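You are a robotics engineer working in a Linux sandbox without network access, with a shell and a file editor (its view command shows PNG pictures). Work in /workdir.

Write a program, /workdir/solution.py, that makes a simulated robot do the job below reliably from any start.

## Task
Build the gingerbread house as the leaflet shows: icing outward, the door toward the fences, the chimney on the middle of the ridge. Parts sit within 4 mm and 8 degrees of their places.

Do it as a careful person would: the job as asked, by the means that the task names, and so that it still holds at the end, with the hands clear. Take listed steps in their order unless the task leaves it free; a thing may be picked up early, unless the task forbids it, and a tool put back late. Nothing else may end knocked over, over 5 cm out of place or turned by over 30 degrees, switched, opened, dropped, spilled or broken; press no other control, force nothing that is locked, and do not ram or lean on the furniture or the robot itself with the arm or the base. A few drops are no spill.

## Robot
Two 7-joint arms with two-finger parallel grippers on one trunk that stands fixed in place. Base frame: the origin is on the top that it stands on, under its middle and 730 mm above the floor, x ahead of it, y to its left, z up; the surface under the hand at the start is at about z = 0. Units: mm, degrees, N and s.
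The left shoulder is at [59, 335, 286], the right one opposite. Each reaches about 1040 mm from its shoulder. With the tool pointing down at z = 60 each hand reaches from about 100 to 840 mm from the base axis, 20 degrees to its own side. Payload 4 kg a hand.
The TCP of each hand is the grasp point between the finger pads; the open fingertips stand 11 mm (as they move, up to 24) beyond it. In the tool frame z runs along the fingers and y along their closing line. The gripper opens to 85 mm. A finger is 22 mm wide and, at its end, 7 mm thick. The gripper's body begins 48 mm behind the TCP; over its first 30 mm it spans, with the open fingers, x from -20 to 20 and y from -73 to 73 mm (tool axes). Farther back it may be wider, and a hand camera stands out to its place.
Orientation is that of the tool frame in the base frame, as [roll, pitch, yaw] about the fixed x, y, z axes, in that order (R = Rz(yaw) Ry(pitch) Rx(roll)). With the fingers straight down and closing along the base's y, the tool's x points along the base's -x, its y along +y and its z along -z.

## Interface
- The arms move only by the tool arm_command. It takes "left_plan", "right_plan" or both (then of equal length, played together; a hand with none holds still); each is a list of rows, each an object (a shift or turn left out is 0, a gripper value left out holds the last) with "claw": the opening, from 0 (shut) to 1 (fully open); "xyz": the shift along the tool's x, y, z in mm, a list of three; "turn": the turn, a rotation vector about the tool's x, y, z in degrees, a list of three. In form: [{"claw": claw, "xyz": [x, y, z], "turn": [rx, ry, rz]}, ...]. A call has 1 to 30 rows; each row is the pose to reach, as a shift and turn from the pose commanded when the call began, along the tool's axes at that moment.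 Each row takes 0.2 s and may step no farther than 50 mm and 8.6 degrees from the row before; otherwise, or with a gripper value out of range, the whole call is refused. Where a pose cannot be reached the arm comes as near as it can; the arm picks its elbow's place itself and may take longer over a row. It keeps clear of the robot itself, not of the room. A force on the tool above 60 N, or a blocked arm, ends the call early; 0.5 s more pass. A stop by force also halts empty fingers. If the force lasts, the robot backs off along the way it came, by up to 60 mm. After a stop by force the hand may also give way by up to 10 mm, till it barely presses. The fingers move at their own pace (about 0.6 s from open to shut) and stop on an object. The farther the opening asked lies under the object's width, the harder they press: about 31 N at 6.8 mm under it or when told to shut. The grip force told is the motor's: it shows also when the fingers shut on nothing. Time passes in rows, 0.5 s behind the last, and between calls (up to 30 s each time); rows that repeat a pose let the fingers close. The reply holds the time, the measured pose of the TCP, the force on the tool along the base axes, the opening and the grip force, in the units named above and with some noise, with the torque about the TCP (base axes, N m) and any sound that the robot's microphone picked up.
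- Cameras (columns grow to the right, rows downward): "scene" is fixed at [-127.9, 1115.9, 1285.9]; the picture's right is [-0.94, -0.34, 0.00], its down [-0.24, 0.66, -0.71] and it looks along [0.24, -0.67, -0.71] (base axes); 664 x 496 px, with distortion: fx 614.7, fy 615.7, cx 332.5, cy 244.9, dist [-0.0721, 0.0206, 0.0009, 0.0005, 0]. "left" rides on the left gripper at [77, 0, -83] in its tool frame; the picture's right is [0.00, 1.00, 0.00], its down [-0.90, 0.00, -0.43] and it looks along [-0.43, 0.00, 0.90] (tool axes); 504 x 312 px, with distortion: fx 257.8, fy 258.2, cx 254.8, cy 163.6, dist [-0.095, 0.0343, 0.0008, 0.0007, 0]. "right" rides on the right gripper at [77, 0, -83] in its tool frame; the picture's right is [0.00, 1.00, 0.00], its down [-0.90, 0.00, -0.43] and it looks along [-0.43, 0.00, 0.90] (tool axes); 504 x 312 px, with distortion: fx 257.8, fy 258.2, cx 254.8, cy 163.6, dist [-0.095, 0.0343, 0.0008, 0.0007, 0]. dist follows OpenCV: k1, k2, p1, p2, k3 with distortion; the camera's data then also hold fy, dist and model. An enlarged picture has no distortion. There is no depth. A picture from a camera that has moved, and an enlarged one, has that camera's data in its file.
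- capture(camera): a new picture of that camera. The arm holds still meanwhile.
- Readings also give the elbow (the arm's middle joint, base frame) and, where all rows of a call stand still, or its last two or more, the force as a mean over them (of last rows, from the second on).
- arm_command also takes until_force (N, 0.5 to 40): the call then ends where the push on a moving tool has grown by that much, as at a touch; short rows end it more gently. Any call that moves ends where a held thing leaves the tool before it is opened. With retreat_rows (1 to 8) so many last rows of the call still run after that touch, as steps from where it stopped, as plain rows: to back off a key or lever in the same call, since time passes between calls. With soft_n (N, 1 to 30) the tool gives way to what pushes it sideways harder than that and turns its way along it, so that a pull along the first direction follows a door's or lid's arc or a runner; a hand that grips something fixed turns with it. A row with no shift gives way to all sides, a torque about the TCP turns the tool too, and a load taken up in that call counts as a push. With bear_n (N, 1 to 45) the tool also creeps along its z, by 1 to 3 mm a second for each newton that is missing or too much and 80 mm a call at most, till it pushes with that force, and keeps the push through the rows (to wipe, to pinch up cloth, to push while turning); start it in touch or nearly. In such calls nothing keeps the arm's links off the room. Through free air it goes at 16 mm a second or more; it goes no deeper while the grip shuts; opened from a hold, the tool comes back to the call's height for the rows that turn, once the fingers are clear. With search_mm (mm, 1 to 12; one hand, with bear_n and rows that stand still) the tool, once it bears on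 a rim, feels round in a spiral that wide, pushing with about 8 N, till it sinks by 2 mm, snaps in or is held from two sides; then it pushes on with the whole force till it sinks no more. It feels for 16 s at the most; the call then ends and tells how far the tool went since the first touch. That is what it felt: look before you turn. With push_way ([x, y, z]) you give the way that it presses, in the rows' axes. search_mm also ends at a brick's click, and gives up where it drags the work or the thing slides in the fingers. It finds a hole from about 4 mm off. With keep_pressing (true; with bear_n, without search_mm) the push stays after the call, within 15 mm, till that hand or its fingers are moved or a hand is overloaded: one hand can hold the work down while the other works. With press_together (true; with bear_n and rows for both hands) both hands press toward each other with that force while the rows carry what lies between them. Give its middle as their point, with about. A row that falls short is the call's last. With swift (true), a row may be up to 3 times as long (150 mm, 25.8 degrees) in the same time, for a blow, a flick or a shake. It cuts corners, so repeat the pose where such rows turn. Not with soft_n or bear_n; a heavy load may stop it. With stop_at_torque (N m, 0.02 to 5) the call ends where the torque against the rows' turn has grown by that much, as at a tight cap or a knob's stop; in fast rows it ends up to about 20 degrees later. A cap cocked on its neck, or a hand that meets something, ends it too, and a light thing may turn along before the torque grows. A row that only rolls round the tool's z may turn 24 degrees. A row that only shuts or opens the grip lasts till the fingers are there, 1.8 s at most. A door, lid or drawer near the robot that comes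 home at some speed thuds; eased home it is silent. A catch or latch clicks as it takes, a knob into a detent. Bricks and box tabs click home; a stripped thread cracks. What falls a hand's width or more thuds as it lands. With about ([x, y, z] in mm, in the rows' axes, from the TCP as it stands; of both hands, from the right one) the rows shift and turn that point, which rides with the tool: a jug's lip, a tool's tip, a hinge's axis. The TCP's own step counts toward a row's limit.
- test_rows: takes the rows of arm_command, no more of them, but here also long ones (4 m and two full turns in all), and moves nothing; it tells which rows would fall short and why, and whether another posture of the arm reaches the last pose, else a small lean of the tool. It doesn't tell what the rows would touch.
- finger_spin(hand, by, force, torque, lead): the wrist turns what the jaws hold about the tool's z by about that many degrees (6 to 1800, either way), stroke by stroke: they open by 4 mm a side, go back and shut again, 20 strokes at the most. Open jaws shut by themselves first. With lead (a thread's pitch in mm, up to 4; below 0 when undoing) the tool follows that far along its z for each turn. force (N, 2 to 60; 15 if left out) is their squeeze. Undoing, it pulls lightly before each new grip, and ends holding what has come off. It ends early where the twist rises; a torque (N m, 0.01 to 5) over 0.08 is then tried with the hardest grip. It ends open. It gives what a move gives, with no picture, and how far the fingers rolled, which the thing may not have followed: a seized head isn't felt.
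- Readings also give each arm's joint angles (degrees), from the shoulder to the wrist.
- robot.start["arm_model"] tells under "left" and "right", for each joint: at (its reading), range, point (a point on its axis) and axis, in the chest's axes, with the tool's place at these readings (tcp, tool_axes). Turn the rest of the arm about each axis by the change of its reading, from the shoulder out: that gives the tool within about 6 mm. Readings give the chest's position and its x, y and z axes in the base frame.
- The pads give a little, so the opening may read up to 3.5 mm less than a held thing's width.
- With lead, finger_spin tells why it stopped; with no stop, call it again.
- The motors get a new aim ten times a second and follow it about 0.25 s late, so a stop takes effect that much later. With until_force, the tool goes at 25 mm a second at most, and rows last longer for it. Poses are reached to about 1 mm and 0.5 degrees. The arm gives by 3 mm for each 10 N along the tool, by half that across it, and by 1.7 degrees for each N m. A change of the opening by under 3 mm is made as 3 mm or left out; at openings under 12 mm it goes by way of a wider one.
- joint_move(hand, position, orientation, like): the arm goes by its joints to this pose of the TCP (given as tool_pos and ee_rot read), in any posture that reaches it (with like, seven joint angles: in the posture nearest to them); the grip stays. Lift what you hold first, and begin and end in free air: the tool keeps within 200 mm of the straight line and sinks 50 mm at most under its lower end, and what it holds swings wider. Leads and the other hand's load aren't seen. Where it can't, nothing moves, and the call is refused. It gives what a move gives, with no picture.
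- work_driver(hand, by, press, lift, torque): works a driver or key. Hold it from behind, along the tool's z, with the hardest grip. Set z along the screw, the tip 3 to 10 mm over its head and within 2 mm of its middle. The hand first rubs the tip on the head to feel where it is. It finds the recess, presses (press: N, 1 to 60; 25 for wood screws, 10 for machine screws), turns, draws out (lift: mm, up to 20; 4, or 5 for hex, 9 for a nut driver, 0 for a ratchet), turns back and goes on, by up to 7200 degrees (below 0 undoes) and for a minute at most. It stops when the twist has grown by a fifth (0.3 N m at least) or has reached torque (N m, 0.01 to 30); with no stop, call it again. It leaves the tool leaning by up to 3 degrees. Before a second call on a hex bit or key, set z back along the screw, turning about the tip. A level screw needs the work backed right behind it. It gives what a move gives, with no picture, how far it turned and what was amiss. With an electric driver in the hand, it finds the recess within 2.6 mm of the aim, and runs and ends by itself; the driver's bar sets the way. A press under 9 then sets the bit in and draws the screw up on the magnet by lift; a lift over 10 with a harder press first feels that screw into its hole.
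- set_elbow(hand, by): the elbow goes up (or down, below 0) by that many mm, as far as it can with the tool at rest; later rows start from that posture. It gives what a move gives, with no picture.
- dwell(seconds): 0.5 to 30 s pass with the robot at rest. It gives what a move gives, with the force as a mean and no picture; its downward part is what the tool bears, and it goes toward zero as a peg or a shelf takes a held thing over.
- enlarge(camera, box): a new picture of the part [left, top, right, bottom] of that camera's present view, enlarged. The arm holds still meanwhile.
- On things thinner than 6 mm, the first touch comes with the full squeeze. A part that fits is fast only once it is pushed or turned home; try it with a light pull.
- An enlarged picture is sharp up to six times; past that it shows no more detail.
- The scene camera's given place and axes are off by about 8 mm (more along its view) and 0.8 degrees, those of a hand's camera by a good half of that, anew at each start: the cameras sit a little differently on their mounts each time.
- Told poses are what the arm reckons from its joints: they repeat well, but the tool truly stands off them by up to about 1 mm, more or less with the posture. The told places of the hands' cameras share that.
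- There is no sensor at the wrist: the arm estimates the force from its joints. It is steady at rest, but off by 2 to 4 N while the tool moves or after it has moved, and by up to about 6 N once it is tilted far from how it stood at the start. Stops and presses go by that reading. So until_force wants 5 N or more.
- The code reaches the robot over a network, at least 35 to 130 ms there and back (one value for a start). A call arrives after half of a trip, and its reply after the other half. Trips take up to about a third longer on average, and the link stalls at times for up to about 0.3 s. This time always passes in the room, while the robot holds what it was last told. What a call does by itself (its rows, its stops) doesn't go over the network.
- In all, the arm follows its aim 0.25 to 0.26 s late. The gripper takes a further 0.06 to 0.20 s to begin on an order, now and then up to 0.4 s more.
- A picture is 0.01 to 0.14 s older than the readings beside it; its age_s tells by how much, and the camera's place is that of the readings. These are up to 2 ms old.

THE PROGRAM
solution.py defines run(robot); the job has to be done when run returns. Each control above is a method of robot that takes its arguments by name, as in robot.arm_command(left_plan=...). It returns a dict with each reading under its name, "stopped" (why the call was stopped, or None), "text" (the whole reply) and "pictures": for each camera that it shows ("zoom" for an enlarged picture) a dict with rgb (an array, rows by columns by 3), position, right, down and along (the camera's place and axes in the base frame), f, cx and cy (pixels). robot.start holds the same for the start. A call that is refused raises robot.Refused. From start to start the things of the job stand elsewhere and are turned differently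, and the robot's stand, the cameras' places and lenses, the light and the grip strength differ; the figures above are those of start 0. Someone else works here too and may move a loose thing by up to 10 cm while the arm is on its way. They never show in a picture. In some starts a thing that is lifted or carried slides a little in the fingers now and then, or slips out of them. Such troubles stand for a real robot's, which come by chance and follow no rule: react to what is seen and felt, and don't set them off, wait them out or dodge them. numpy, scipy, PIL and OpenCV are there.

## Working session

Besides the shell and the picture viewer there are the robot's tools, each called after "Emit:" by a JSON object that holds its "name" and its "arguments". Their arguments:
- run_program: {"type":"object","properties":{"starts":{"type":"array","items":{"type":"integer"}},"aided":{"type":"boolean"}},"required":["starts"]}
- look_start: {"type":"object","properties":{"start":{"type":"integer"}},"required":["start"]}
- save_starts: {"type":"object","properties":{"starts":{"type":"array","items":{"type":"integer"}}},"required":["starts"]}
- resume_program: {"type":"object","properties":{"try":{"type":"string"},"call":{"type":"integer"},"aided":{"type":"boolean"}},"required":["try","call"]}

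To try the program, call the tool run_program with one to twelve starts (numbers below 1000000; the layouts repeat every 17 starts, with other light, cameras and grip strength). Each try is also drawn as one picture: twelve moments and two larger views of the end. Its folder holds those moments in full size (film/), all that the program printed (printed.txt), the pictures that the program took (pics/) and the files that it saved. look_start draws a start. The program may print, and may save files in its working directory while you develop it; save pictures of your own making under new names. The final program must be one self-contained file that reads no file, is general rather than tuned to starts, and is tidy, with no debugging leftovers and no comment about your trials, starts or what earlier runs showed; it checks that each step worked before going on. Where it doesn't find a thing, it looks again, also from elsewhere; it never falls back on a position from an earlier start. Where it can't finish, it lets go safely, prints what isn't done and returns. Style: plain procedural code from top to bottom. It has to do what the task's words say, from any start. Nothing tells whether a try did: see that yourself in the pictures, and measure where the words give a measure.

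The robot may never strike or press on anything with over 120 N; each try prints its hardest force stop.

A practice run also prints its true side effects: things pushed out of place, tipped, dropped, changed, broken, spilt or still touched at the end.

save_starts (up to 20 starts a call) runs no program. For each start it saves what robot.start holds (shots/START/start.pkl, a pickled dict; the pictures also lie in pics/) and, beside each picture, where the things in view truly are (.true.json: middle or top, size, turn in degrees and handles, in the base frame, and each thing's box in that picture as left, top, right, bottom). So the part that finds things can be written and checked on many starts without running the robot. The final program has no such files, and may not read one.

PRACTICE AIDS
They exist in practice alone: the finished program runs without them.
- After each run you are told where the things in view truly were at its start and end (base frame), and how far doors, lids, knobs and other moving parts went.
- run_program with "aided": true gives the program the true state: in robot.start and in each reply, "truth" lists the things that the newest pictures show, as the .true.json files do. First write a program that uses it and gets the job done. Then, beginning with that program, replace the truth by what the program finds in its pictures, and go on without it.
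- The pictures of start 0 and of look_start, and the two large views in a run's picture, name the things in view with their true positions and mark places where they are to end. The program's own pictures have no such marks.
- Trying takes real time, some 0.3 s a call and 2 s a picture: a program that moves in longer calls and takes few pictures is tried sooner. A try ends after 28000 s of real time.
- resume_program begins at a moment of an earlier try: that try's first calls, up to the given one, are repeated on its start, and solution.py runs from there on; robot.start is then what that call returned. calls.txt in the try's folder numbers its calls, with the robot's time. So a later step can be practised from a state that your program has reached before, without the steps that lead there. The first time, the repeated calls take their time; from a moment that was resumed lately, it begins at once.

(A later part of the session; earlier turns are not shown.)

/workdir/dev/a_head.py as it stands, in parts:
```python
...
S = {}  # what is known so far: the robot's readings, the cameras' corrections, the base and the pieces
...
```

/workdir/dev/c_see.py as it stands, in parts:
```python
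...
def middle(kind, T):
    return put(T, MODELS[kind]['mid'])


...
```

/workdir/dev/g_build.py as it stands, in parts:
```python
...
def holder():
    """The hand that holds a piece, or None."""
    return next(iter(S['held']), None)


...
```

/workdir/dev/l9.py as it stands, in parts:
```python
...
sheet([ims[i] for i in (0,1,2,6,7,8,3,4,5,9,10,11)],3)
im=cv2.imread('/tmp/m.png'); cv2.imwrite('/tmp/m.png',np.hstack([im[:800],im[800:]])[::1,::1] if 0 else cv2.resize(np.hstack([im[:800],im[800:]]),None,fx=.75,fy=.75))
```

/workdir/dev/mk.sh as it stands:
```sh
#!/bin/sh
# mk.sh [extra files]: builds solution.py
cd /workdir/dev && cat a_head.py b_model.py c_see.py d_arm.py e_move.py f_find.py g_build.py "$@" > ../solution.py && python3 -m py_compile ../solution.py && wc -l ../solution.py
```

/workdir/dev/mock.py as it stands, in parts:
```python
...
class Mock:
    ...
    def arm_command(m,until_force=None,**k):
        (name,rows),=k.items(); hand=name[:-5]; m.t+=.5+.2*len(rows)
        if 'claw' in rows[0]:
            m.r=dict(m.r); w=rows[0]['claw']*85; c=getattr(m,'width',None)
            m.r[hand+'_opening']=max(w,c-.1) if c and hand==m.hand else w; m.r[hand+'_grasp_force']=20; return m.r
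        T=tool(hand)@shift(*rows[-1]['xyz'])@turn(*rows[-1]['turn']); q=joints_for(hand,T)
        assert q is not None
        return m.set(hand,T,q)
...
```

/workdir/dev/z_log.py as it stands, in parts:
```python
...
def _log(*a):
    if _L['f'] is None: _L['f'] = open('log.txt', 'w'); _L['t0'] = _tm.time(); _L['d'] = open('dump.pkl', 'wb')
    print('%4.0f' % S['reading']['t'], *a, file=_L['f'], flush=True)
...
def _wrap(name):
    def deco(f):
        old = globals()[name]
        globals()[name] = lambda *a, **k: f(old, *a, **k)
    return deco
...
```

Emit:
{"name": "run_program", "arguments": {"starts": [4012,4013,4014,4015,4016,4017,4022,4024,4025,4026,4027,4028]}}

```text
start 4012: the program ran to its end; ended at 960 s after 549 calls; force stops 0; side effects: none; picture: runs/053_start4012/film.png
truly, at the start (base frame, mm): door gable middle [470.0, 240.0, 76.0], turned -90.0 degrees; window gable middle [472.0, -300.0, 76.0], turned -90.0 degrees; gingerbread wall middle [412.0, 230.0, 49.0], turned -90.0 degrees; gingerbread wall middle [412.0, -290.0, 49.0], turned -90.0 degrees; gingerbread fir middle [357.0, 290.0, 53.0], turned -90.0 degrees; gingerbread fir middle [357.0, -350.0, 53.0], turned -90.0 degrees; gingerbread fence middle [357.0, 180.0, 32.0], turned -90.0 degrees; gingerbread fence middle [357.0, -240.0, 32.0], turned -90.0 degrees; gingerbread roof middle [220.0, 216.0, 25.0], turned 135.0 degrees; gingerbread roof middle [220.0, -282.0, 25.0], turned -8.0 degrees; gingerbread chimney middle [181.0, 346.0, 17.0], turned 172.0 degrees; candy lamp middle [267.0, -385.0, 50.0], turned -90.0 degrees; gingerbread leaflet middle [640.0, 44.0, 133.0], turned -97.0 degrees; red t-shirt middle [669.0, -317.0, 31.0], its own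 corners (two of the hem, then the upper outer ends) [[646.0, -346.0, 1.0], [654.0, -283.0, 1.0], [645.0, -230.0, 1.0], [707.0, -356.0, 1.0]], the middle of its top edge [681.0, -295.0, 58.0], 20% lying open; slotted base middle [332.0, -30.0, 23.0], turned -90.0 degrees; pastry board middle [357.0, -30.0, 13.0], turned -90.0 degrees
truly, at the end (base frame, mm): door gable middle [315.0, -30.0, 84.0], turned -90.0 degrees; window gable middle [417.0, -29.0, 84.0], turned 90.0 degrees; gingerbread wall middle [367.0, 26.0, 57.0], turned 180.0 degrees; gingerbread wall middle [366.0, -86.0, 57.0], turned 0.0 degrees; gingerbread fir middle [282.0, 68.0, 61.0], turned -90.0 degrees; gingerbread fir middle [282.0, -128.0, 61.0], turned -90.0 degrees; gingerbread fence middle [245.0, 25.0, 40.0], turned -90.0 degrees; gingerbread fence middle [245.0, -86.0, 40.0], turned -90.0 degrees; gingerbread roof middle [366.0, 15.0, 127.0], turned 90.0 degrees; gingerbread roof middle [368.0, -74.0, 127.0], turned -90.0 degrees; gingerbread chimney middle [367.0, -30.0, 170.0], turned 90.0 degrees; candy lamp middle [279.0, 10.0, 58.0], turned 30.0 degrees; spider plant middle [590.0, 636.0, 376.0], turned -90.0 degrees
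truly, parts that move: top right linen drawer slides from 0 (shut) to 304 (open) mm: 0 at the start, 0 to 0 on the way, 0 at the end
The house is built.

start 4013: the program ran to its end; ended at 868 s after 522 calls; force stops 0; side effects: none; picture: runs/053_start4013/film.png
truly, at the start (base frame, mm): door gable middle [470.0, 240.0, 76.0], turned -90.0 degrees; window gable middle [472.0, -300.0, 76.0], turned -90.0 degrees; gingerbread wall middle [412.0, 230.0, 49.0], turned -90.0 degrees; gingerbread wall middle [412.0, -290.0, 49.0], turned -90.0 degrees; gingerbread fir middle [357.0, 290.0, 53.0], turned -90.0 degrees; gingerbread fir middle [357.0, -350.0, 53.0], turned -90.0 degrees; gingerbread fence middle [357.0, 180.0, 32.0], turned -90.0 degrees; gingerbread fence middle [357.0, -240.0, 32.0], turned -90.0 degrees; gingerbread roof middle [260.0, 180.0, 25.0], turned 85.0 degrees; gingerbread roof middle [222.0, -282.0, 25.0], turned -125.0 degrees; gingerbread chimney middle [359.0, 350.0, 36.0], turned -33.0 degrees; candy lamp middle [267.0, -385.0, 50.0], turned -90.0 degrees; red t-shirt middle [669.0, -317.0, 31.0], its own corners (two of the hem, then the upper outer ends) [[646.0, -346.0, 1.0], [654.0, -283.0, 1.0], [646.0, -230.0, 6.0], [707.0, -356.0, 1.0]], the middle of its top edge [681.0, -296.0, 58.0], 19% lying open; gingerbread leaflet middle [638.0, -24.0, 133.0], turned -85.0 degrees; slotted base middle [332.0, -30.0, 23.0], turned -90.0 degrees; pastry board middle [357.0, -30.0, 13.0], turned -90.0 degrees
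truly, at the end (base frame, mm): door gable middle [316.0, -30.0, 84.0], turned -90.0 degrees; window gable middle [417.0, -30.0, 84.0], turned 90.0 degrees; gingerbread wall middle [367.0, 26.0, 57.0], turned 180.0 degrees; gingerbread wall middle [367.0, -86.0, 57.0], turned 0.0 degrees; gingerbread fir middle [282.0, 68.0, 61.0], turned -90.0 degrees; gingerbread fir middle [282.0, -128.0, 61.0], turned -90.0 degrees; gingerbread fence middle [245.0, 24.0, 40.0], turned -90.0 degrees; gingerbread fence middle [245.0, -85.0, 40.0], turned -90.0 degrees; gingerbread roof middle [367.0, 14.0, 127.0], turned 90.0 degrees; gingerbread roof middle [367.0, -74.0, 127.0], turned -90.0 degrees; gingerbread chimney middle [367.0, -30.0, 170.0], turned -90.0 degrees; candy lamp middle [279.0, 10.0, 58.0], turned 59.0 degrees; spider plant middle [590.0, 636.0, 376.0], turned -90.0 degrees
truly, parts that move: top right linen drawer slides from 0 (shut) to 304 (open) mm: 0 at the start, 0 to 0 on the way, 0 at the end
The house is built.

start 4014: the program ran to its end; ended at 836 s after 515 calls; force stops 0; side effects: none; picture: runs/053_start4014/film.png
truly, at the start (base frame, mm): door gable middle [470.0, 240.0, 76.0], turned -90.0 degrees; window gable middle [472.0, -300.0, 76.0], turned -90.0 degrees; gingerbread wall middle [412.0, 230.0, 49.0], turned -90.0 degrees; gingerbread wall middle [412.0, -290.0, 49.0], turned -90.0 degrees; gingerbread fir middle [357.0, 290.0, 53.0], turned -90.0 degrees; gingerbread fir middle [357.0, -350.0, 53.0], turned -90.0 degrees; gingerbread fence middle [357.0, 180.0, 32.0], turned -90.0 degrees; gingerbread fence middle [357.0, -240.0, 32.0], turned -90.0 degrees; gingerbread roof middle [260.0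, 171.0, 25.0], turned -81.0 degrees; gingerbread roof middle [202.0, -254.0, 24.0], turned 135.0 degrees; gingerbread chimney middle [375.0, 356.0, 36.0], turned -31.0 degrees; gingerbread leaflet middle [654.0, 13.0, 133.0], turned -94.0 degrees; slotted base middle [332.0, -30.0, 23.0], turned -90.0 degrees; pastry board middle [357.0, -30.0, 13.0], turned -90.0 degrees; red t-shirt middle [669.0, -317.0, 31.0], its own corners (two of the hem, then the upper outer ends) [[646.0, -346.0, 1.0], [654.0, -283.0, 1.0], [645.0, -230.0, 1.0], [707.0, -356.0, 1.0]], the middle of its top edge [681.0, -295.0, 58.0], 20% lying open
truly, at the end (base frame, mm): door gable middle [316.0, -30.0, 84.0], turned -90.0 degrees; window gable middle [417.0, -30.0, 84.0], turned 90.0 degrees; gingerbread wall middle [367.0, 26.0, 57.0], turned -180.0 degrees; gingerbread wall middle [368.0, -87.0, 57.0], turned 0.0 degrees; gingerbread fir middle [282.0, 68.0, 61.0], turned -90.0 degrees; gingerbread fir middle [282.0, -128.0, 61.0], turned -90.0 degrees; gingerbread fence middle [245.0, 25.0, 40.0], turned -90.0 degrees; gingerbread fence middle [245.0, -86.0, 40.0], turned -90.0 degrees; gingerbread roof middle [367.0, 14.0, 127.0], turned -90.0 degrees; gingerbread roof middle [366.0, -74.0, 127.0], turned 90.0 degrees; gingerbread chimney middle [366.0, -30.0, 170.0], turned -90.0 degrees; candy lamp middle [279.0, 10.0, 58.0], turned 30.0 degrees; spider plant middle [590.0, 636.0, 376.0], turned -90.0 degrees
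truly, parts that move: top right linen drawer slides from 0 (shut) to 304 (open) mm: 0 at the start, 0 to 0 on the way, 0 at the end; high right linen drawer slides from 0 (shut) to 304 (open) mm: 0 at the start, 0 to 0 on the way, 0 at the end
The house is built.

start 4015: the program ran to its end; ended at 820 s after 514 calls; force stops 0; side effects: none; picture: runs/053_start4015/film.png
truly, at the start (base frame, mm): door gable middle [470.0, 240.0, 76.0], turned -90.0 degrees; window gable middle [472.0, -300.0, 76.0], turned -90.0 degrees; gingerbread wall middle [412.0, 230.0, 49.0], turned -90.0 degrees; gingerbread wall middle [412.0, -290.0, 49.0], turned -90.0 degrees; gingerbread fir middle [357.0, 290.0, 53.0], turned -90.0 degrees; gingerbread fir middle [357.0, -350.0, 53.0], turned -90.0 degrees; gingerbread fence middle [357.0, 180.0, 32.0], turned -90.0 degrees; gingerbread fence middle [357.0, -240.0, 32.0], turned -90.0 degrees; gingerbread roof middle [212.0, 216.0, 25.0], turned 158.0 degrees; gingerbread roof middle [230.0, -267.0, 25.0], turned -110.0 degrees; gingerbread chimney middle [357.0, 361.0, 36.0], turned 62.0 degrees; candy lamp middle [267.0, -385.0, 50.0], turned -90.0 degrees; red t-shirt middle [669.0, -317.0, 31.0], its own corners (two of the hem, then the upper outer ends) [[646.0, -346.0, 1.0], [654.0, -283.0, 1.0], [645.0, -230.0, 4.0], [707.0, -356.0, 1.0]], the middle of its top edge [681.0, -296.0, 58.0], 19% lying open; gingerbread leaflet middle [649.0, -31.0, 133.0], turned -88.0 degrees; slotted base middle [332.0, -30.0, 23.0], turned -90.0 degrees; pastry board middle [357.0, -30.0, 13.0], turned -90.0 degrees
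truly, at the end (base frame, mm): door gable middle [315.0, -29.0, 84.0], turned -90.0 degrees; window gable middle [417.0, -29.0, 84.0], turned 90.0 degrees; gingerbread wall middle [367.0, -87.0, 57.0], turned 0.0 degrees; gingerbread fir middle [282.0, 68.0, 61.0], turned -90.0 degrees; gingerbread fir middle [282.0, -128.0, 61.0], turned -90.0 degrees; gingerbread fence middle [245.0, 25.0, 40.0], turned -90.0 degrees; gingerbread fence middle [245.0, -85.0, 40.0], turned -90.0 degrees; gingerbread roof middle [367.0, 15.0, 127.0], turned 90.0 degrees; gingerbread roof middle [367.0, -73.0, 127.0], turned -90.0 degrees; gingerbread chimney middle [367.0, -30.0, 170.0], turned 90.0 degrees; candy lamp middle [279.0, 10.0, 58.0], turned 30.0 degrees
truly, parts that move: top right linen drawer slides from 0 (shut) to 304 (open) mm: 0 at the start, 0 to 0 on the way, 0 at the end; high right linen drawer slides from 0 (shut) to 304 (open) mm: 0 at the start, 0 to 0 on the way, 0 at the end
The house is built.

start 4016: the program ran to its end; ended at 832 s after 531 calls; force stops 0; side effects: none; picture: runs/053_start4016/film.png
truly, at the start (base frame, mm): door gable middle [470.0, 240.0, 76.0], turned -90.0 degrees; window gable middle [472.0, -300.0, 76.0], turned -90.0 degrees; gingerbread wall middle [412.0, 230.0, 49.0], turned -90.0 degrees; gingerbread wall middle [412.0, -290.0, 49.0], turned -90.0 degrees; gingerbread fir middle [357.0, 290.0, 53.0], turned -90.0 degrees; gingerbread fir middle [357.0, -350.0, 53.0], turned -90.0 degrees; gingerbread fence middle [357.0, 180.0, 32.0], turned -90.0 degrees; gingerbread fence middle [357.0, -240.0, 32.0], turned -90.0 degrees; gingerbread roof middle [201.0, 233.0, 24.0], turned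 -66.0 degrees; gingerbread roof middle [250.0, -274.0, 25.0], turned 45.0 degrees; gingerbread chimney middle [262.0, 356.0, 36.0], turned 165.0 degrees; candy lamp middle [267.0, -385.0, 50.0], turned -90.0 degrees; slotted base middle [332.0, -30.0, 23.0], turned -90.0 degrees; pastry board middle [357.0, -30.0, 13.0], turned -90.0 degrees; gingerbread leaflet middle [666.0, -17.0, 133.0], turned -88.0 degrees; red t-shirt middle [669.0, -317.0, 31.0], its own corners (two of the hem, then the upper outer ends) [[646.0, -346.0, 1.0], [654.0, -283.0, 1.0], [645.0, -230.0, 5.0], [707.0, -356.0, 1.0]], the middle of its top edge [682.0, -296.0, 58.0], 19% lying open
truly, at the end (base frame, mm): door gable middle [315.0, -30.0, 84.0], turned -90.0 degrees; window gable middle [417.0, -30.0, 84.0], turned 90.0 degrees; gingerbread wall middle [367.0, 26.0, 57.0], turned -180.0 degrees; gingerbread wall middle [366.0, -87.0, 57.0], turned 0.0 degrees; gingerbread fir middle [282.0, 68.0, 61.0], turned -90.0 degrees; gingerbread fir middle [282.0, -127.0, 61.0], turned -90.0 degrees; gingerbread fence middle [245.0, 25.0, 40.0], turned -90.0 degrees; gingerbread fence middle [245.0, -86.0, 40.0], turned -90.0 degrees; gingerbread roof middle [367.0, 14.0, 127.0], turned -90.0 degrees; gingerbread roof middle [367.0, -74.0, 127.0], turned 90.0 degrees; gingerbread chimney middle [367.0, -32.0, 170.0], turned 90.0 degrees; candy lamp middle [279.0, 10.0, 58.0], turned 31.0 degrees; spider plant middle [590.0, 636.0, 376.0], turned -90.0 degrees
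truly, parts that move: top right linen drawer slides from 0 (shut) to 304 (open) mm: 0 at the start, 0 to 0 on the way, 0 at the end
The house is built.

start 4017: the program ran to its end; ended at 977 s after 550 calls; force stops 0; side effects: none; picture: runs/053_start4017/film.png
truly, at the start (base frame, mm): door gable middle [420.0, 240.0, 76.0], turned -90.0 degrees; window gable middle [422.0, -300.0, 76.0], turned -90.0 degrees; gingerbread wall middle [362.0, 230.0, 49.0], turned -90.0 degrees; gingerbread wall middle [362.0, -290.0, 49.0], turned -90.0 degrees; gingerbread fir middle [307.0, 290.0, 53.0], turned -90.0 degrees; gingerbread fence middle [307.0, 180.0, 32.0], turned -90.0 degrees; gingerbread fence middle [307.0, -240.0, 32.0], turned -90.0 degrees; gingerbread roof middle [162.0, 184.0, 25.0], turned 9.0 degrees; gingerbread roof middle [217.0, -265.0, 25.0], turned 0.0 degrees; gingerbread chimney middle [132.0, 284.0, 17.0], turned -135.0 degrees; gingerbread leaflet middle [596.0, 60.0, 133.0], turned -91.0 degrees; red t-shirt middle [619.0, -317.0, 31.0], its own corners (two of the hem, then the upper outer ends) [[596.0, -346.0, 1.0], [604.0, -283.0, 1.0], [595.0, -230.0, 1.0], [657.0, -356.0, 1.0]], the middle of its top edge [631.0, -295.0, 58.0], 20% lying open; slotted base middle [282.0, -30.0, 23.0], turned -90.0 degrees; pastry board middle [307.0, -30.0, 13.0], turned -90.0 degrees; folded blue t-shirt middle [604.0, -541.0, 31.0], turned -89.0 degrees; folded yellow t-shirt middle [606.0, -545.0, 10.0], turned -90.0 degrees
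truly, at the end (base frame, mm): door gable middle [265.0, -30.0, 84.0], turned -90.0 degrees; window gable middle [367.0, -30.0, 84.0], turned 90.0 degrees; gingerbread wall middle [318.0, -86.0, 57.0], turned 0.0 degrees; gingerbread fir middle [232.0, 68.0, 61.0], turned -90.0 degrees; gingerbread fir middle [232.0, -128.0, 61.0], turned 90.0 degrees; gingerbread fence middle [195.0, 25.0, 40.0], turned -90.0 degrees; gingerbread fence middle [195.0, -84.0, 40.0], turned 90.0 degrees; gingerbread roof middle [316.0, 14.0, 127.0], turned -90.0 degrees; gingerbread roof middle [316.0, -74.0, 127.0], turned 90.0 degrees; gingerbread chimney middle [316.0, -30.0, 170.0], turned 90.0 degrees; spider plant middle [540.0, 636.0, 376.0], turned -90.0 degrees
truly, parts that move: top right linen drawer slides from 0 (shut) to 304 (open) mm: 0 at the start, 0 to 0 on the way, 0 at the end
The house is built.

start 4022: the program ran to its end; ended at 865 s after 545 calls; force stops 0; side effects: none; picture: runs/053_start4022/film.png
truly, at the start (base frame, mm): door gable middle [470.0, 240.0, 76.0], turned -90.0 degrees; window gable middle [472.0, -300.0, 76.0], turned -90.0 degrees; gingerbread wall middle [412.0, 230.0, 49.0], turned -90.0 degrees; gingerbread wall middle [412.0, -290.0, 49.0], turned -90.0 degrees; gingerbread fir middle [357.0, 290.0, 53.0], turned -90.0 degrees; gingerbread fir middle [357.0, -350.0, 53.0], turned -90.0 degrees; gingerbread fence middle [357.0, 180.0, 32.0], turned -90.0 degrees; gingerbread fence middle [357.0, -240.0, 32.0], turned -90.0 degrees; gingerbread roof middle [197.0, 199.0, 23.0], turned -123.0 degrees; gingerbread roof middle [198.0, -254.0, 23.0], turned -22.0 degrees; gingerbread chimney middle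 [172.0, 368.0, 17.0], turned -20.0 degrees; candy lamp middle [267.0, -385.0, 50.0], turned -90.0 degrees; gingerbread leaflet middle [654.0, 37.0, 133.0], turned -93.0 degrees; red t-shirt middle [669.0, -317.0, 31.0], its own corners (two of the hem, then the upper outer ends) [[646.0, -346.0, 1.0], [654.0, -283.0, 1.0], [645.0, -230.0, 1.0], [707.0, -356.0, 1.0]], the middle of its top edge [681.0, -295.0, 58.0], 20% lying open; slotted base middle [332.0, -30.0, 23.0], turned -90.0 degrees; pastry board middle [357.0, -30.0, 13.0], turned -90.0 degrees
truly, at the end (base frame, mm): door gable middle [315.0, -30.0, 84.0], turned -90.0 degrees; window gable middle [417.0, -30.0, 84.0], turned 90.0 degrees; gingerbread wall middle [368.0, -87.0, 57.0], turned 0.0 degrees; gingerbread fir middle [282.0, 68.0, 61.0], turned -90.0 degrees; gingerbread fir middle [282.0, -128.0, 61.0], turned -90.0 degrees; gingerbread fence middle [245.0, 25.0, 40.0], turned -90.0 degrees; gingerbread fence middle [245.0, -85.0, 40.0], turned -90.0 degrees; gingerbread roof middle [367.0, 14.0, 127.0], turned -90.0 degrees; gingerbread roof middle [368.0, -74.0, 127.0], turned 90.0 degrees; gingerbread chimney middle [367.0, -30.0, 170.0], turned -90.0 degrees; candy lamp middle [279.0, 10.0, 58.0], turned 30.0 degrees
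truly, parts that move: top right linen drawer slides from 0 (shut) to 304 (open) mm: 0 at the start, 0 to 0 on the way, 0 at the end
The house is built.

start 4024: the program ran to its end; ended at 883 s after 530 calls; force stops 0; side effects: none; picture: runs/053_start4024/film.png
truly, at the start (base frame, mm): door gable middle [470.0, 240.0, 76.0], turned -90.0 degrees; window gable middle [472.0, -300.0, 76.0], turned -90.0 degrees; gingerbread wall middle [412.0, 230.0, 49.0], turned -90.0 degrees; gingerbread wall middle [412.0, -290.0, 49.0], turned -90.0 degrees; gingerbread fir middle [357.0, 290.0, 53.0], turned -90.0 degrees; gingerbread fir middle [357.0, -350.0, 53.0], turned -90.0 degrees; gingerbread fence middle [357.0, 180.0, 32.0], turned -90.0 degrees; gingerbread fence middle [357.0, -240.0, 32.0], turned -90.0 degrees; gingerbread roof middle [248.0, 216.0, 25.0], turned 74.0 degrees; gingerbread roof middle [232.0, -312.0, 25.0], turned -88.0 degrees; gingerbread chimney middle [429.0, 323.0, 36.0], turned -132.0 degrees; candy lamp middle [267.0, -385.0, 50.0], turned -90.0 degrees; slotted base middle [332.0, -30.0, 23.0], turned -90.0 degrees; gingerbread leaflet middle [666.0, 17.0, 133.0], turned -91.0 degrees; pastry board middle [357.0, -30.0, 13.0], turned -90.0 degrees; red t-shirt middle [669.0, -317.0, 31.0], its own corners (two of the hem, then the upper outer ends) [[646.0, -346.0, 1.0], [654.0, -283.0, 1.0], [645.0, -230.0, 1.0], [707.0, -356.0, 1.0]], the middle of its top edge [681.0, -295.0, 58.0], 20% lying open
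truly, at the end (base frame, mm): door gable middle [315.0, -30.0, 84.0], turned -90.0 degrees; window gable middle [417.0, -30.0, 84.0], turned 90.0 degrees; gingerbread wall middle [366.0, 26.0, 57.0], turned 180.0 degrees; gingerbread wall middle [368.0, -87.0, 57.0], turned 0.0 degrees; gingerbread fir middle [282.0, 68.0, 61.0], turned -90.0 degrees; gingerbread fir middle [282.0, -128.0, 61.0], turned -90.0 degrees; gingerbread fence middle [245.0, 24.0, 40.0], turned -90.0 degrees; gingerbread fence middle [245.0, -85.0, 40.0], turned -90.0 degrees; gingerbread roof middle [367.0, 14.0, 127.0], turned 90.0 degrees; gingerbread roof middle [367.0, -74.0, 127.0], turned -90.0 degrees; gingerbread chimney middle [367.0, -30.0, 170.0], turned 90.0 degrees; candy lamp middle [279.0, 10.0, 58.0], turned 59.0 degrees
truly, parts that move: top right linen drawer slides from 0 (shut) to 304 (open) mm: 0 at the start, 0 to 0 on the way, 0 at the end
The house is built.

start 4025: the program ran to its end; ended at 879 s after 521 calls; force stops 0; side effects: none; picture: runs/053_start4025/film.png
truly, at the start (base frame, mm): door gable middle [470.0, 240.0, 76.0], turned -90.0 degrees; window gable middle [472.0, -300.0, 76.0], turned -90.0 degrees; gingerbread wall middle [412.0, 230.0, 49.0], turned -90.0 degrees; gingerbread wall middle [412.0, -290.0, 49.0], turned -90.0 degrees; gingerbread fir middle [357.0, 290.0, 53.0], turned -90.0 degrees; gingerbread fir middle [357.0, -350.0, 53.0], turned -90.0 degrees; gingerbread fence middle [357.0, 180.0, 32.0], turned -90.0 degrees; gingerbread fence middle [357.0, -240.0, 32.0], turned -90.0 degrees; gingerbread roof middle [222.0, 261.0, 25.0], turned 51.0 degrees; gingerbread roof middle [247.0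, -300.0, 25.0], turned -90.0 degrees; gingerbread chimney middle [414.0, 359.0, 36.0], turned 122.0 degrees; red t-shirt middle [669.0, -317.0, 31.0], its own corners (two of the hem, then the upper outer ends) [[646.0, -346.0, 1.0], [654.0, -283.0, 1.0], [645.0, -230.0, 1.0], [707.0, -356.0, 1.0]], the middle of its top edge [681.0, -295.0, 58.0], 20% lying open; gingerbread leaflet middle [618.0, 5.0, 133.0], turned -91.0 degrees; slotted base middle [332.0, -30.0, 23.0], turned -90.0 degrees; pastry board middle [357.0, -30.0, 13.0], turned -90.0 degrees; folded blue t-shirt middle [613.0, -566.0, 31.0], turned -93.0 degrees
truly, at the end (base frame, mm): door gable middle [316.0, -30.0, 84.0], turned -90.0 degrees; window gable middle [417.0, -30.0, 84.0], turned 90.0 degrees; gingerbread wall middle [367.0, 27.0, 57.0], turned -180.0 degrees; gingerbread wall middle [367.0, -87.0, 57.0], turned 0.0 degrees; gingerbread fir middle [282.0, 68.0, 61.0], turned -90.0 degrees; gingerbread fir middle [282.0, -128.0, 61.0], turned -90.0 degrees; gingerbread fence middle [245.0, 25.0, 40.0], turned -90.0 degrees; gingerbread fence middle [245.0, -85.0, 40.0], turned -90.0 degrees; gingerbread roof middle [367.0, 14.0, 127.0], turned 90.0 degrees; gingerbread roof middle [367.0, -74.0, 127.0], turned -90.0 degrees; gingerbread chimney middle [367.0, -30.0, 170.0], turned 90.0 degrees; candy lamp middle [279.0, 10.0, 58.0], turned 30.0 degrees
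truly, parts that move: top right linen drawer slides from 0 (shut) to 304 (open) mm: 0 at the start, 0 to 0 on the way, 0 at the end; high right linen drawer slides from 0 (shut) to 304 (open) mm: 0 at the start, 0 to 0 on the way, 0 at the end
The house is built.

start 4026: the program ran to its end; ended at 952 s after 535 calls; force stops 0; side effects: none; picture: runs/053_start4026/film.png
truly, at the start (base frame, mm): door gable middle [420.0, 290.0, 76.0], turned -90.0 degrees; window gable middle [422.0, -250.0, 76.0], turned -90.0 degrees; gingerbread wall middle [362.0, 280.0, 49.0], turned -90.0 degrees; gingerbread wall middle [362.0, -240.0, 49.0], turned -90.0 degrees; gingerbread fir middle [307.0, 340.0, 53.0], turned -90.0 degrees; gingerbread fir middle [307.0, -300.0, 53.0], turned -90.0 degrees; gingerbread fence middle [307.0, 230.0, 32.0], turned -90.0 degrees; gingerbread fence middle [307.0, -190.0, 32.0], turned -90.0 degrees; gingerbread roof middle [221.0, 323.0, 25.0], turned -172.0 degrees; gingerbread roof middle [201.0, -249.0, 25.0], turned 106.0 degrees; gingerbread chimney middle [368.0, 409.0, 36.0], turned -64.0 degrees; candy lamp middle [217.0, -335.0, 50.0], turned -90.0 degrees; gingerbread leaflet middle [580.0, 10.0, 133.0], turned -88.0 degrees; red t-shirt middle [619.0, -267.0, 31.0], its own corners (two of the hem, then the upper outer ends) [[596.0, -296.0, 1.0], [604.0, -232.0, 1.0], [595.0, -180.0, 4.0], [657.0, -306.0, 1.0]], the middle of its top edge [631.0, -246.0, 58.0], 19% lying open; slotted base middle [282.0, 20.0, 23.0], turned -90.0 degrees; pastry board middle [307.0, 20.0, 13.0], turned -90.0 degrees
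truly, at the end (base frame, mm): door gable middle [266.0, 20.0, 84.0], turned -90.0 degrees; window gable middle [367.0, 20.0, 84.0], turned 90.0 degrees; gingerbread wall middle [317.0, 77.0, 57.0], turned 180.0 degrees; gingerbread wall middle [317.0, -37.0, 57.0], turned 0.0 degrees; gingerbread fir middle [232.0, 118.0, 61.0], turned -90.0 degrees; gingerbread fir middle [232.0, -78.0, 61.0], turned -90.0 degrees; gingerbread fence middle [195.0, 75.0, 40.0], turned -90.0 degrees; gingerbread fence middle [195.0, -35.0, 40.0], turned 90.0 degrees; gingerbread roof middle [317.0, 64.0, 127.0], turned 90.0 degrees; gingerbread roof middle [316.0, -24.0, 127.0], turned 90.0 degrees; gingerbread chimney middle [317.0, 20.0, 170.0], turned -90.0 degrees; candy lamp middle [229.0, 60.0, 58.0], turned 91.0 degrees; spider plant middle [540.0, 686.0, 376.0], turned -90.0 degrees
truly, parts that move: top right linen drawer slides from 0 (shut) to 304 (open) mm: 0 at the start, 0 to 0 on the way, 0 at the end; high right linen drawer slides from 0 (shut) to 304 (open) mm: 0 at the start, 0 to 0 on the way, 0 at the end
The house is built.

start 4027: the program ran to its end; ended at 832 s after 514 calls; force stops 0; side effects: none; picture: runs/053_start4027/film.png
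truly, at the start (base frame, mm): door gable middle [470.0, 240.0, 76.0], turned -90.0 degrees; window gable middle [472.0, -300.0, 76.0], turned -90.0 degrees; gingerbread wall middle [412.0, 230.0, 49.0], turned -90.0 degrees; gingerbread wall middle [412.0, -290.0, 49.0], turned -90.0 degrees; gingerbread fir middle [357.0, 290.0, 53.0], turned -90.0 degrees; gingerbread fir middle [357.0, -350.0, 53.0], turned -90.0 degrees; gingerbread fence middle [357.0, 180.0, 32.0], turned -90.0 degrees; gingerbread fence middle [357.0, -240.0, 32.0], turned -90.0 degrees; gingerbread roof middle [222.0, 196.0, 25.0], turned -81.0 degrees; gingerbread roof middle [267.0, -265.0, 25.0], turned 0.0 degrees; gingerbread chimney middle [231.0, 357.0, 36.0], turned 103.0 degrees; candy lamp middle [267.0, -385.0, 50.0], turned -90.0 degrees; gingerbread leaflet middle [632.0, 83.0, 133.0], turned -96.0 degrees; red t-shirt middle [669.0, -317.0, 31.0], its own corners (two of the hem, then the upper outer ends) [[646.0, -346.0, 1.0], [654.0, -283.0, 1.0], [645.0, -230.0, 1.0], [707.0, -356.0, 1.0]], the middle of its top edge [681.0, -295.0, 58.0], 20% lying open; slotted base middle [332.0, -30.0, 23.0], turned -90.0 degrees; pastry board middle [357.0, -30.0, 13.0], turned -90.0 degrees
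truly, at the end (base frame, mm): door gable middle [315.0, -30.0, 84.0], turned -90.0 degrees; window gable middle [417.0, -30.0, 84.0], turned 90.0 degrees; gingerbread wall middle [367.0, 26.0, 57.0], turned -180.0 degrees; gingerbread wall middle [367.0, -87.0, 57.0], turned 0.0 degrees; gingerbread fir middle [282.0, 68.0, 61.0], turned -90.0 degrees; gingerbread fir middle [282.0, -128.0, 61.0], turned -90.0 degrees; gingerbread fence middle [245.0, 25.0, 40.0], turned -90.0 degrees; gingerbread fence middle [245.0, -85.0, 40.0], turned -90.0 degrees; gingerbread roof middle [367.0, 14.0, 127.0], turned -90.0 degrees; gingerbread roof middle [366.0, -74.0, 127.0], turned 90.0 degrees; gingerbread chimney middle [367.0, -30.0, 170.0], turned 90.0 degrees; candy lamp middle [279.0, 10.0, 58.0], turned 33.0 degrees; spider plant middle [590.0, 636.0, 376.0], turned -90.0 degrees
truly, parts that move: top right linen drawer slides from 0 (shut) to 304 (open) mm: 0 at the start, 0 to 0 on the way, 0 at the end
The house is built.

start 4028: the program ran to its end; ended at 888 s after 529 calls; force stops 0; side effects: none; picture: runs/053_start4028/film.png
truly, at the start (base frame, mm): door gable middle [470.0, 290.0, 76.0], turned -90.0 degrees; window gable middle [472.0, -250.0, 76.0], turned -90.0 degrees; gingerbread wall middle [412.0, 280.0, 49.0], turned -90.0 degrees; gingerbread wall middle [412.0, -240.0, 49.0], turned -90.0 degrees; gingerbread fir middle [357.0, 340.0, 53.0], turned -90.0 degrees; gingerbread fir middle [357.0, -300.0, 53.0], turned -90.0 degrees; gingerbread fence middle [357.0, 230.0, 32.0], turned -90.0 degrees; gingerbread fence middle [357.0, -190.0, 32.0], turned -90.0 degrees; gingerbread roof middle [237.0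, 287.0, 25.0], turned 40.0 degrees; gingerbread roof middle [204.0, -209.0, 24.0], turned 168.0 degrees; gingerbread chimney middle [185.0, 427.0, 17.0], turned 155.0 degrees; candy lamp middle [267.0, -335.0, 50.0], turned -90.0 degrees; red t-shirt middle [669.0, -267.0, 31.0], its own corners (two of the hem, then the upper outer ends) [[646.0, -296.0, 1.0], [654.0, -233.0, 1.0], [645.0, -180.0, 1.0], [707.0, -306.0, 1.0]], the middle of its top edge [681.0, -245.0, 58.0], 20% lying open; gingerbread leaflet middle [642.0, 61.0, 133.0], turned -81.0 degrees; pastry board middle [357.0, 20.0, 13.0], turned -90.0 degrees; slotted base middle [332.0, 20.0, 23.0], turned -90.0 degrees
truly, at the end (base frame, mm): door gable middle [316.0, 20.0, 84.0], turned -90.0 degrees; window gable middle [417.0, 20.0, 84.0], turned 90.0 degrees; gingerbread wall middle [368.0, -36.0, 57.0], turned 0.0 degrees; gingerbread fir middle [282.0, 118.0, 61.0], turned -90.0 degrees; gingerbread fir middle [282.0, -78.0, 61.0], turned -90.0 degrees; gingerbread fence middle [245.0, 75.0, 40.0], turned -90.0 degrees; gingerbread fence middle [245.0, -36.0, 40.0], turned -90.0 degrees; gingerbread roof middle [367.0, 64.0, 127.0], turned 90.0 degrees; gingerbread roof middle [366.0, -24.0, 127.0], turned 90.0 degrees; gingerbread chimney middle [367.0, 20.0, 170.0], turned 90.0 degrees; candy lamp middle [279.0, 60.0, 58.0], turned 32.0 degrees
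truly, parts that move: top right linen drawer slides from 0 (shut) to 304 (open) mm: 0 at the start, 0 to 0 on the way, 0 at the end
The house is built.
```

```bash
cd /workdir && python3 - <<'E'
import glob,cv2,numpy as np
rows=[]
for s in (4015,4017,4022,4028):
    fs=sorted(glob.glob(f'runs/053_start{s}/pics/*.png'))[-4:]; row=[]
    for f in fs:
        im=cv2.imread(f); k=min(450/im.shape[1],330/im.shape[0]); im=cv2.resize(im,None,fx=k,fy=k,interpolation=cv2.INTER_CUBIC)
        o=np.zeros((330,450,3),np.uint8); o[:im.shape[0],:im.shape[1]]=im[:330,:450]
        cv2.putText(o,f'{s} '+f.split('/')[-1][:-4],(3,14),0,.5,(0,255,0),1); row.append(o)
    rows.append(np.hstack(row))
cv2.imwrite('/tmp/m.png',np.vstack(rows))
E
cat runs/053_start*/printed.txt | sort | uniq -c
```

```text
     12 The house is built.
```

View /tmp/m.png

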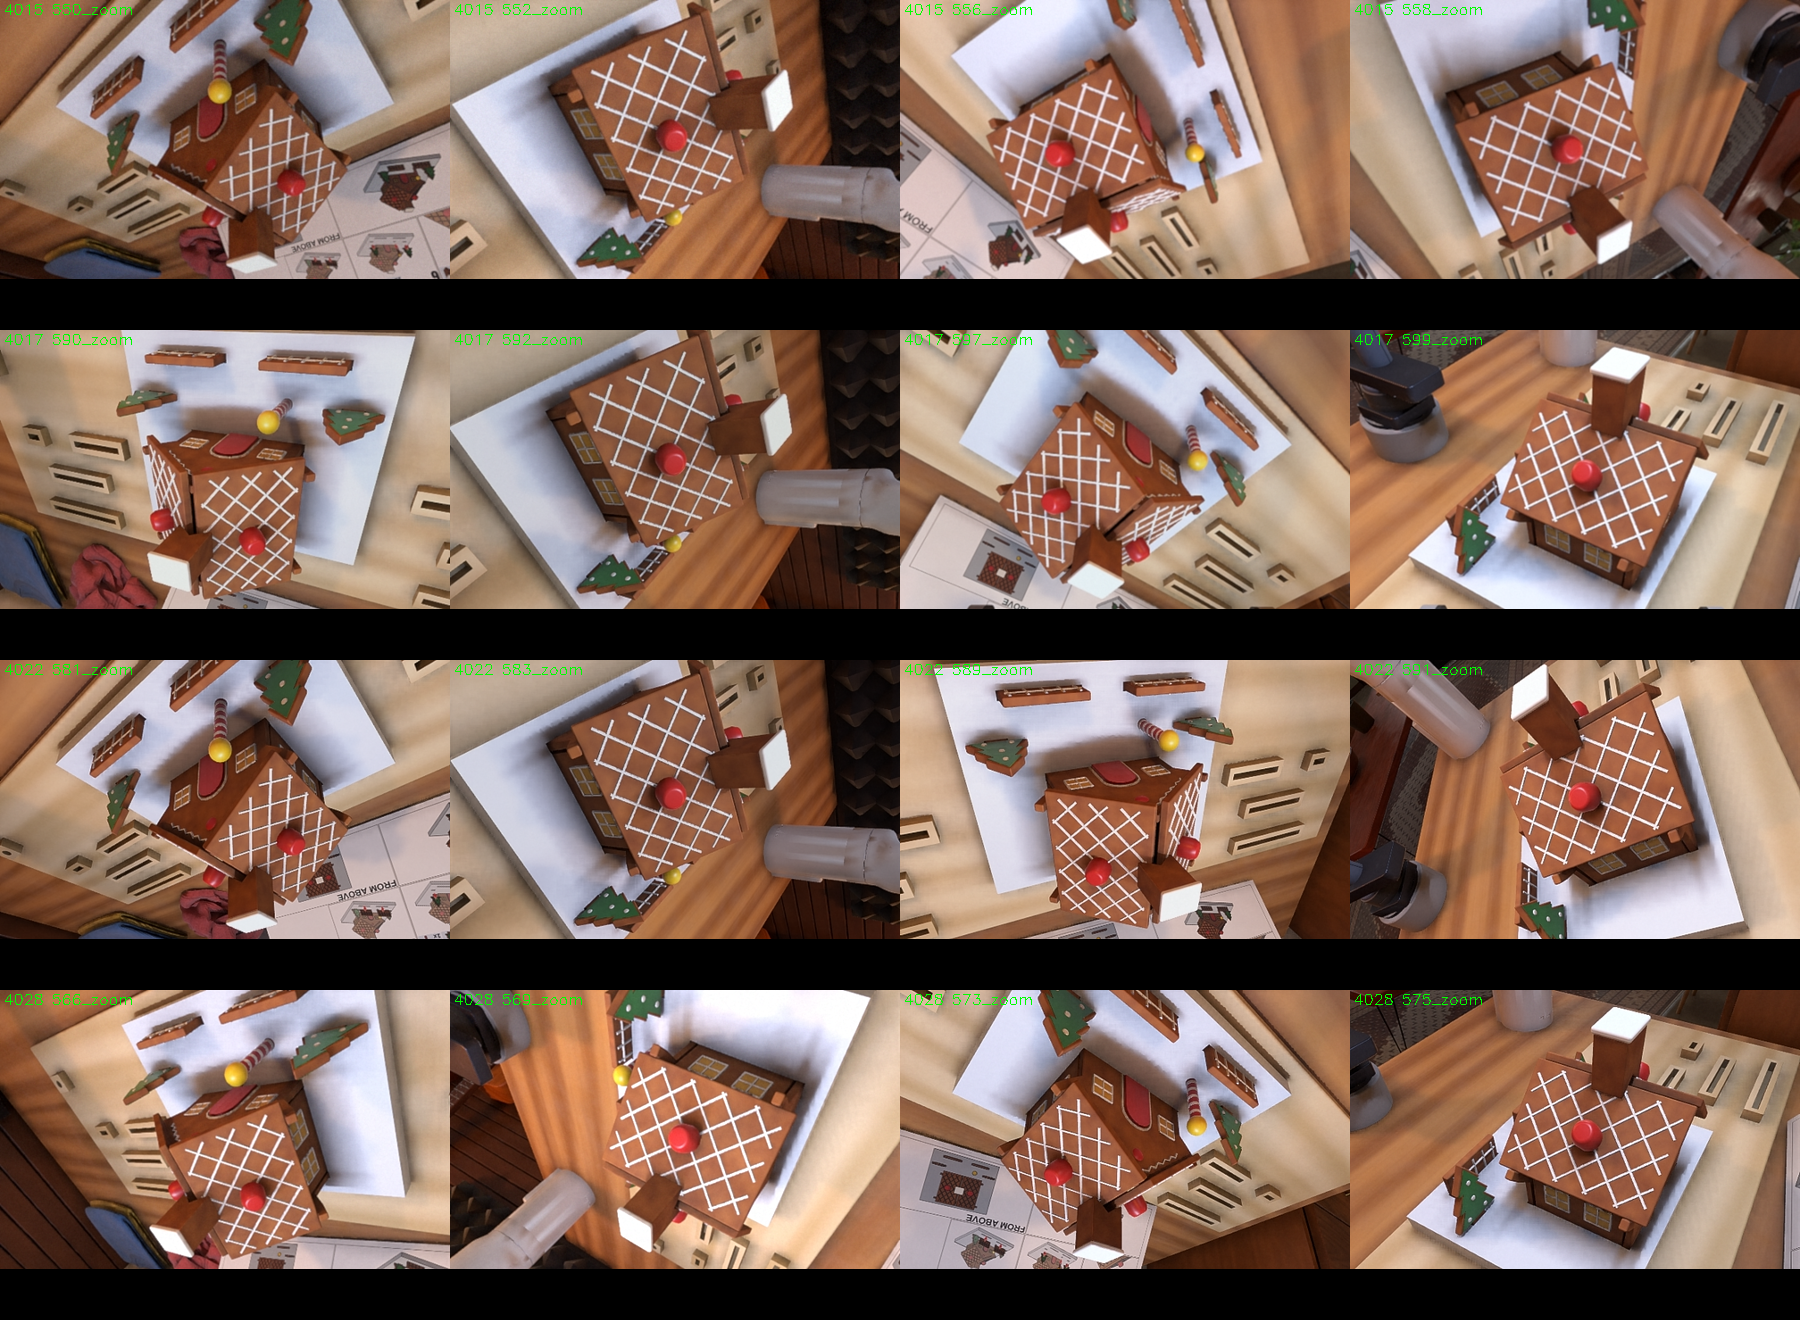

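```bash
cd /workdir && cat > dev/z_slip2.py <<'E'

# ---- development: the fingers open and shut again unknown to the program, just as a piece is lifted clear
_D = {'done': set(), 'rng': None}
@_wrap('pick')
def _(old, piece, views):
    if _D['rng'] is None: _D['rng'] = np.random.default_rng(int(abs(S['mount']['left'][0]) * 1e6))
    old(piece, views)
    if piece['name'] not in _D['done'] and 'gable' not in piece['name']:
        _D['done'].add(piece['name']); hand = holder()
        if _D['rng'].random() < .4:
            _log('  PROVOKE', piece['name'], middle(piece['kind'], piece['T']))
            for opening in (piece['width'] + 6, S['jaws'][hand]):
                S['robot'].arm_command(**{hand + '_plan': [{'claw': opening / 85}] * 3})
E
dev/mk.sh z_log.py z_slip2.py
```

```text
1979 ../solution.py
```

Emit:
{"name": "run_program", "arguments": {"starts": [4009,3036,3042], "aided": true}}

```text
start 4009: the program ran to its end; ended at 1108 s after 635 calls; force stops 0; side effects: none; picture: runs/054_start4009/film.png
truly, at the start (base frame, mm): door gable middle [420.0, 290.0, 76.0], turned -90.0 degrees; window gable middle [422.0, -250.0, 76.0], turned -90.0 degrees; gingerbread wall middle [362.0, 280.0, 49.0], turned -90.0 degrees; gingerbread wall middle [362.0, -240.0, 49.0], turned -90.0 degrees; gingerbread fir middle [307.0, 340.0, 53.0], turned -90.0 degrees; gingerbread fir middle [307.0, -300.0, 53.0], turned -90.0 degrees; gingerbread fence middle [307.0, 230.0, 32.0], turned -90.0 degrees; gingerbread fence middle [307.0, -190.0, 32.0], turned -90.0 degrees; gingerbread roof middle [221.0, 323.0, 25.0], turned -172.0 degrees; gingerbread roof middle [201.0, -249.0, 25.0], turned 106.0 degrees; gingerbread chimney middle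 [368.0, 409.0, 36.0], turned -64.0 degrees; candy lamp middle [217.0, -335.0, 50.0], turned -90.0 degrees; red t-shirt middle [619.0, -267.0, 31.0], its own corners (two of the hem, then the upper outer ends) [[596.0, -296.0, 1.0], [604.0, -233.0, 1.0], [595.0, -180.0, 4.0], [657.0, -306.0, 1.0]], the middle of its top edge [631.0, -246.0, 58.0], 19% lying open; gingerbread leaflet middle [580.0, 10.0, 133.0], turned -88.0 degrees; folded blue t-shirt middle [602.0, -495.0, 31.0], turned -85.0 degrees; slotted base middle [282.0, 20.0, 23.0], turned -90.0 degrees
truly, at the end (base frame, mm): door gable middle [266.0, 19.0, 84.0], turned -90.0 degrees; window gable middle [367.0, 20.0, 84.0], turned 90.0 degrees; gingerbread wall middle [317.0, -37.0, 57.0], turned 0.0 degrees; gingerbread fir middle [232.0, 118.0, 61.0], turned -90.0 degrees; gingerbread fir middle [232.0, -79.0, 61.0], turned -90.0 degrees; gingerbread fence middle [195.0, 75.0, 40.0], turned -90.0 degrees; gingerbread fence middle [195.0, -35.0, 40.0], turned 90.0 degrees; gingerbread roof middle [317.0, 63.0, 127.0], turned 90.0 degrees; gingerbread roof middle [316.0, -25.0, 127.0], turned 90.0 degrees; gingerbread chimney middle [317.0, 19.0, 170.0], turned -90.0 degrees; candy lamp middle [229.0, 60.0, 58.0], turned 90.0 degrees; spider plant middle [540.0, 686.0, 376.0], turned -90.0 degrees
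truly, parts that move: top right linen drawer slides from 0 (shut) to 304 (open) mm: 0 at the start, 0 to 0 on the way, 0 at the end
right wall: it slipped out of the fingers
right fir: it slipped out of the fingers
Not done: lamp

start 3036: the program ran to its end; ended at 481 s after 261 calls; force stops 0; side effects: none; picture: runs/054_start3036/film.png
truly, at the start (base frame, mm): door gable middle [470.0, 240.0, 76.0], turned -90.0 degrees; window gable middle [472.0, -300.0, 76.0], turned -90.0 degrees; gingerbread wall middle [412.0, 230.0, 49.0], turned -90.0 degrees; gingerbread wall middle [412.0, -290.0, 49.0], turned -90.0 degrees; gingerbread fir middle [357.0, 290.0, 53.0], turned -90.0 degrees; gingerbread fir middle [357.0, -350.0, 53.0], turned -90.0 degrees; gingerbread fence middle [357.0, 180.0, 32.0], turned -90.0 degrees; gingerbread fence middle [357.0, -240.0, 32.0], turned -90.0 degrees; gingerbread roof middle [197.0, 199.0, 23.0], turned -123.0 degrees; gingerbread roof middle [198.0, -254.0, 23.0], turned -22.0 degrees; gingerbread chimney middle [172.0, 368.0, 17.0], turned -20.0 degrees; candy lamp middle [267.0, -385.0, 50.0], turned -90.0 degrees; gingerbread leaflet middle [654.0, 37.0, 133.0], turned -93.0 degrees; red t-shirt middle [669.0, -317.0, 31.0], its own corners (two of the hem, then the upper outer ends) [[646.0, -346.0, 1.0], [654.0, -283.0, 1.0], [645.0, -230.0, 1.0], [707.0, -356.0, 1.0]], the middle of its top edge [681.0, -295.0, 58.0], 20% lying open; slotted base middle [332.0, -30.0, 23.0], turned -90.0 degrees; pastry board middle [357.0, -30.0, 13.0], turned -90.0 degrees
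truly, at the end (base frame, mm): door gable middle [316.0, -30.0, 84.0], turned -90.0 degrees; window gable middle [421.0, -30.0, 84.0], turned 90.0 degrees; gingerbread wall middle [367.0, 26.0, 57.0], turned 180.0 degrees; gingerbread wall middle [357.0, -107.0, 37.0], turned 40.0 degrees; gingerbread fir middle [357.0, 290.0, 53.0], turned -90.0 degrees; gingerbread fir middle [357.0, -350.0, 53.0], turned -90.0 degrees; gingerbread fence middle [357.0, 180.0, 32.0], turned -90.0 degrees; gingerbread fence middle [357.0, -240.0, 32.0], turned -90.0 degrees; gingerbread roof middle [196.0, 199.0, 23.0], turned -123.0 degrees; gingerbread roof middle [198.0, -254.0, 23.0], turned -22.0 degrees; gingerbread chimney middle [172.0, 368.0, 17.0], turned -20.0 degrees; candy lamp middle [267.0, -385.0, 50.0], turned -90.0 degrees
right wall: it cannot be made out in the fingers
right wall: it cannot be made out in the fingers
right wall: the arm was stopped on its way
right wall: it cannot be made out in the fingers
right wall: it slipped out of the fingers
right wall: there is no room to take it
right wall: there is no room to take it
right wall: there is no room to take it
giving up at the right wall
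Not done: right wall, left roof, right roof, chimney, left fir, right fir, lamp, left fence, right fence

start 3042: the program ran to its end; ended at 1019 s after 596 calls; force stops 0; side effects: none; picture: runs/054_start3042/film.png
truly, at the start (base frame, mm): door gable middle [470.0, 290.0, 76.0], turned -90.0 degrees; window gable middle [472.0, -250.0, 76.0], turned -90.0 degrees; gingerbread wall middle [412.0, 280.0, 49.0], turned -90.0 degrees; gingerbread wall middle [412.0, -240.0, 49.0], turned -90.0 degrees; gingerbread fir middle [357.0, 340.0, 53.0], turned -90.0 degrees; gingerbread fir middle [357.0, -300.0, 53.0], turned -90.0 degrees; gingerbread fence middle [357.0, 230.0, 32.0], turned -90.0 degrees; gingerbread fence middle [357.0, -190.0, 32.0], turned -90.0 degrees; gingerbread roof middle [237.0, 287.0, 25.0], turned 40.0 degrees; gingerbread roof middle [204.0, -209.0, 24.0], turned 168.0 degrees; gingerbread chimney middle [185.0, 427.0, 17.0], turned 155.0 degrees; candy lamp middle [267.0, -335.0, 50.0], turned -90.0 degrees; gingerbread leaflet middle [642.0, 61.0, 133.0], turned -81.0 degrees; slotted base middle [332.0, 20.0, 23.0], turned -90.0 degrees; pastry board middle [357.0, 20.0, 13.0], turned -90.0 degrees; red t-shirt middle [669.0, -267.0, 31.0], its own corners (two of the hem, then the upper outer ends) [[646.0, -296.0, 1.0], [654.0, -233.0, 1.0], [645.0, -180.0, 1.0], [707.0, -306.0, 1.0]], the middle of its top edge [681.0, -245.0, 58.0], 20% lying open
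truly, at the end (base frame, mm): door gable middle [315.0, 20.0, 84.0], turned -90.0 degrees; window gable middle [417.0, 20.0, 84.0], turned 90.0 degrees; gingerbread wall middle [368.0, -36.0, 57.0], turned 0.0 degrees; gingerbread fir middle [282.0, 118.0, 61.0], turned -90.0 degrees; gingerbread fir middle [282.0, -78.0, 61.0], turned -90.0 degrees; gingerbread fence middle [245.0, 75.0, 40.0], turned -90.0 degrees; gingerbread fence middle [245.0, -35.0, 40.0], turned -90.0 degrees; gingerbread roof middle [367.0, 64.0, 127.0], turned 90.0 degrees; gingerbread roof middle [367.0, -24.0, 127.0], turned 90.0 degrees; gingerbread chimney middle [367.0, 20.0, 170.0], turned 90.0 degrees; candy lamp middle [279.0, 60.0, 58.0], turned 30.0 degrees; spider plant middle [590.0, 686.0, 376.0], turned -90.0 degrees
truly, parts that move: top right linen drawer slides from 0 (shut) to 304 (open) mm: 0 at the start, 0 to 0 on the way, 0 at the end
right wall: it slipped out of the fingers
right fence: it slipped out of the fingers
The house is built.
```

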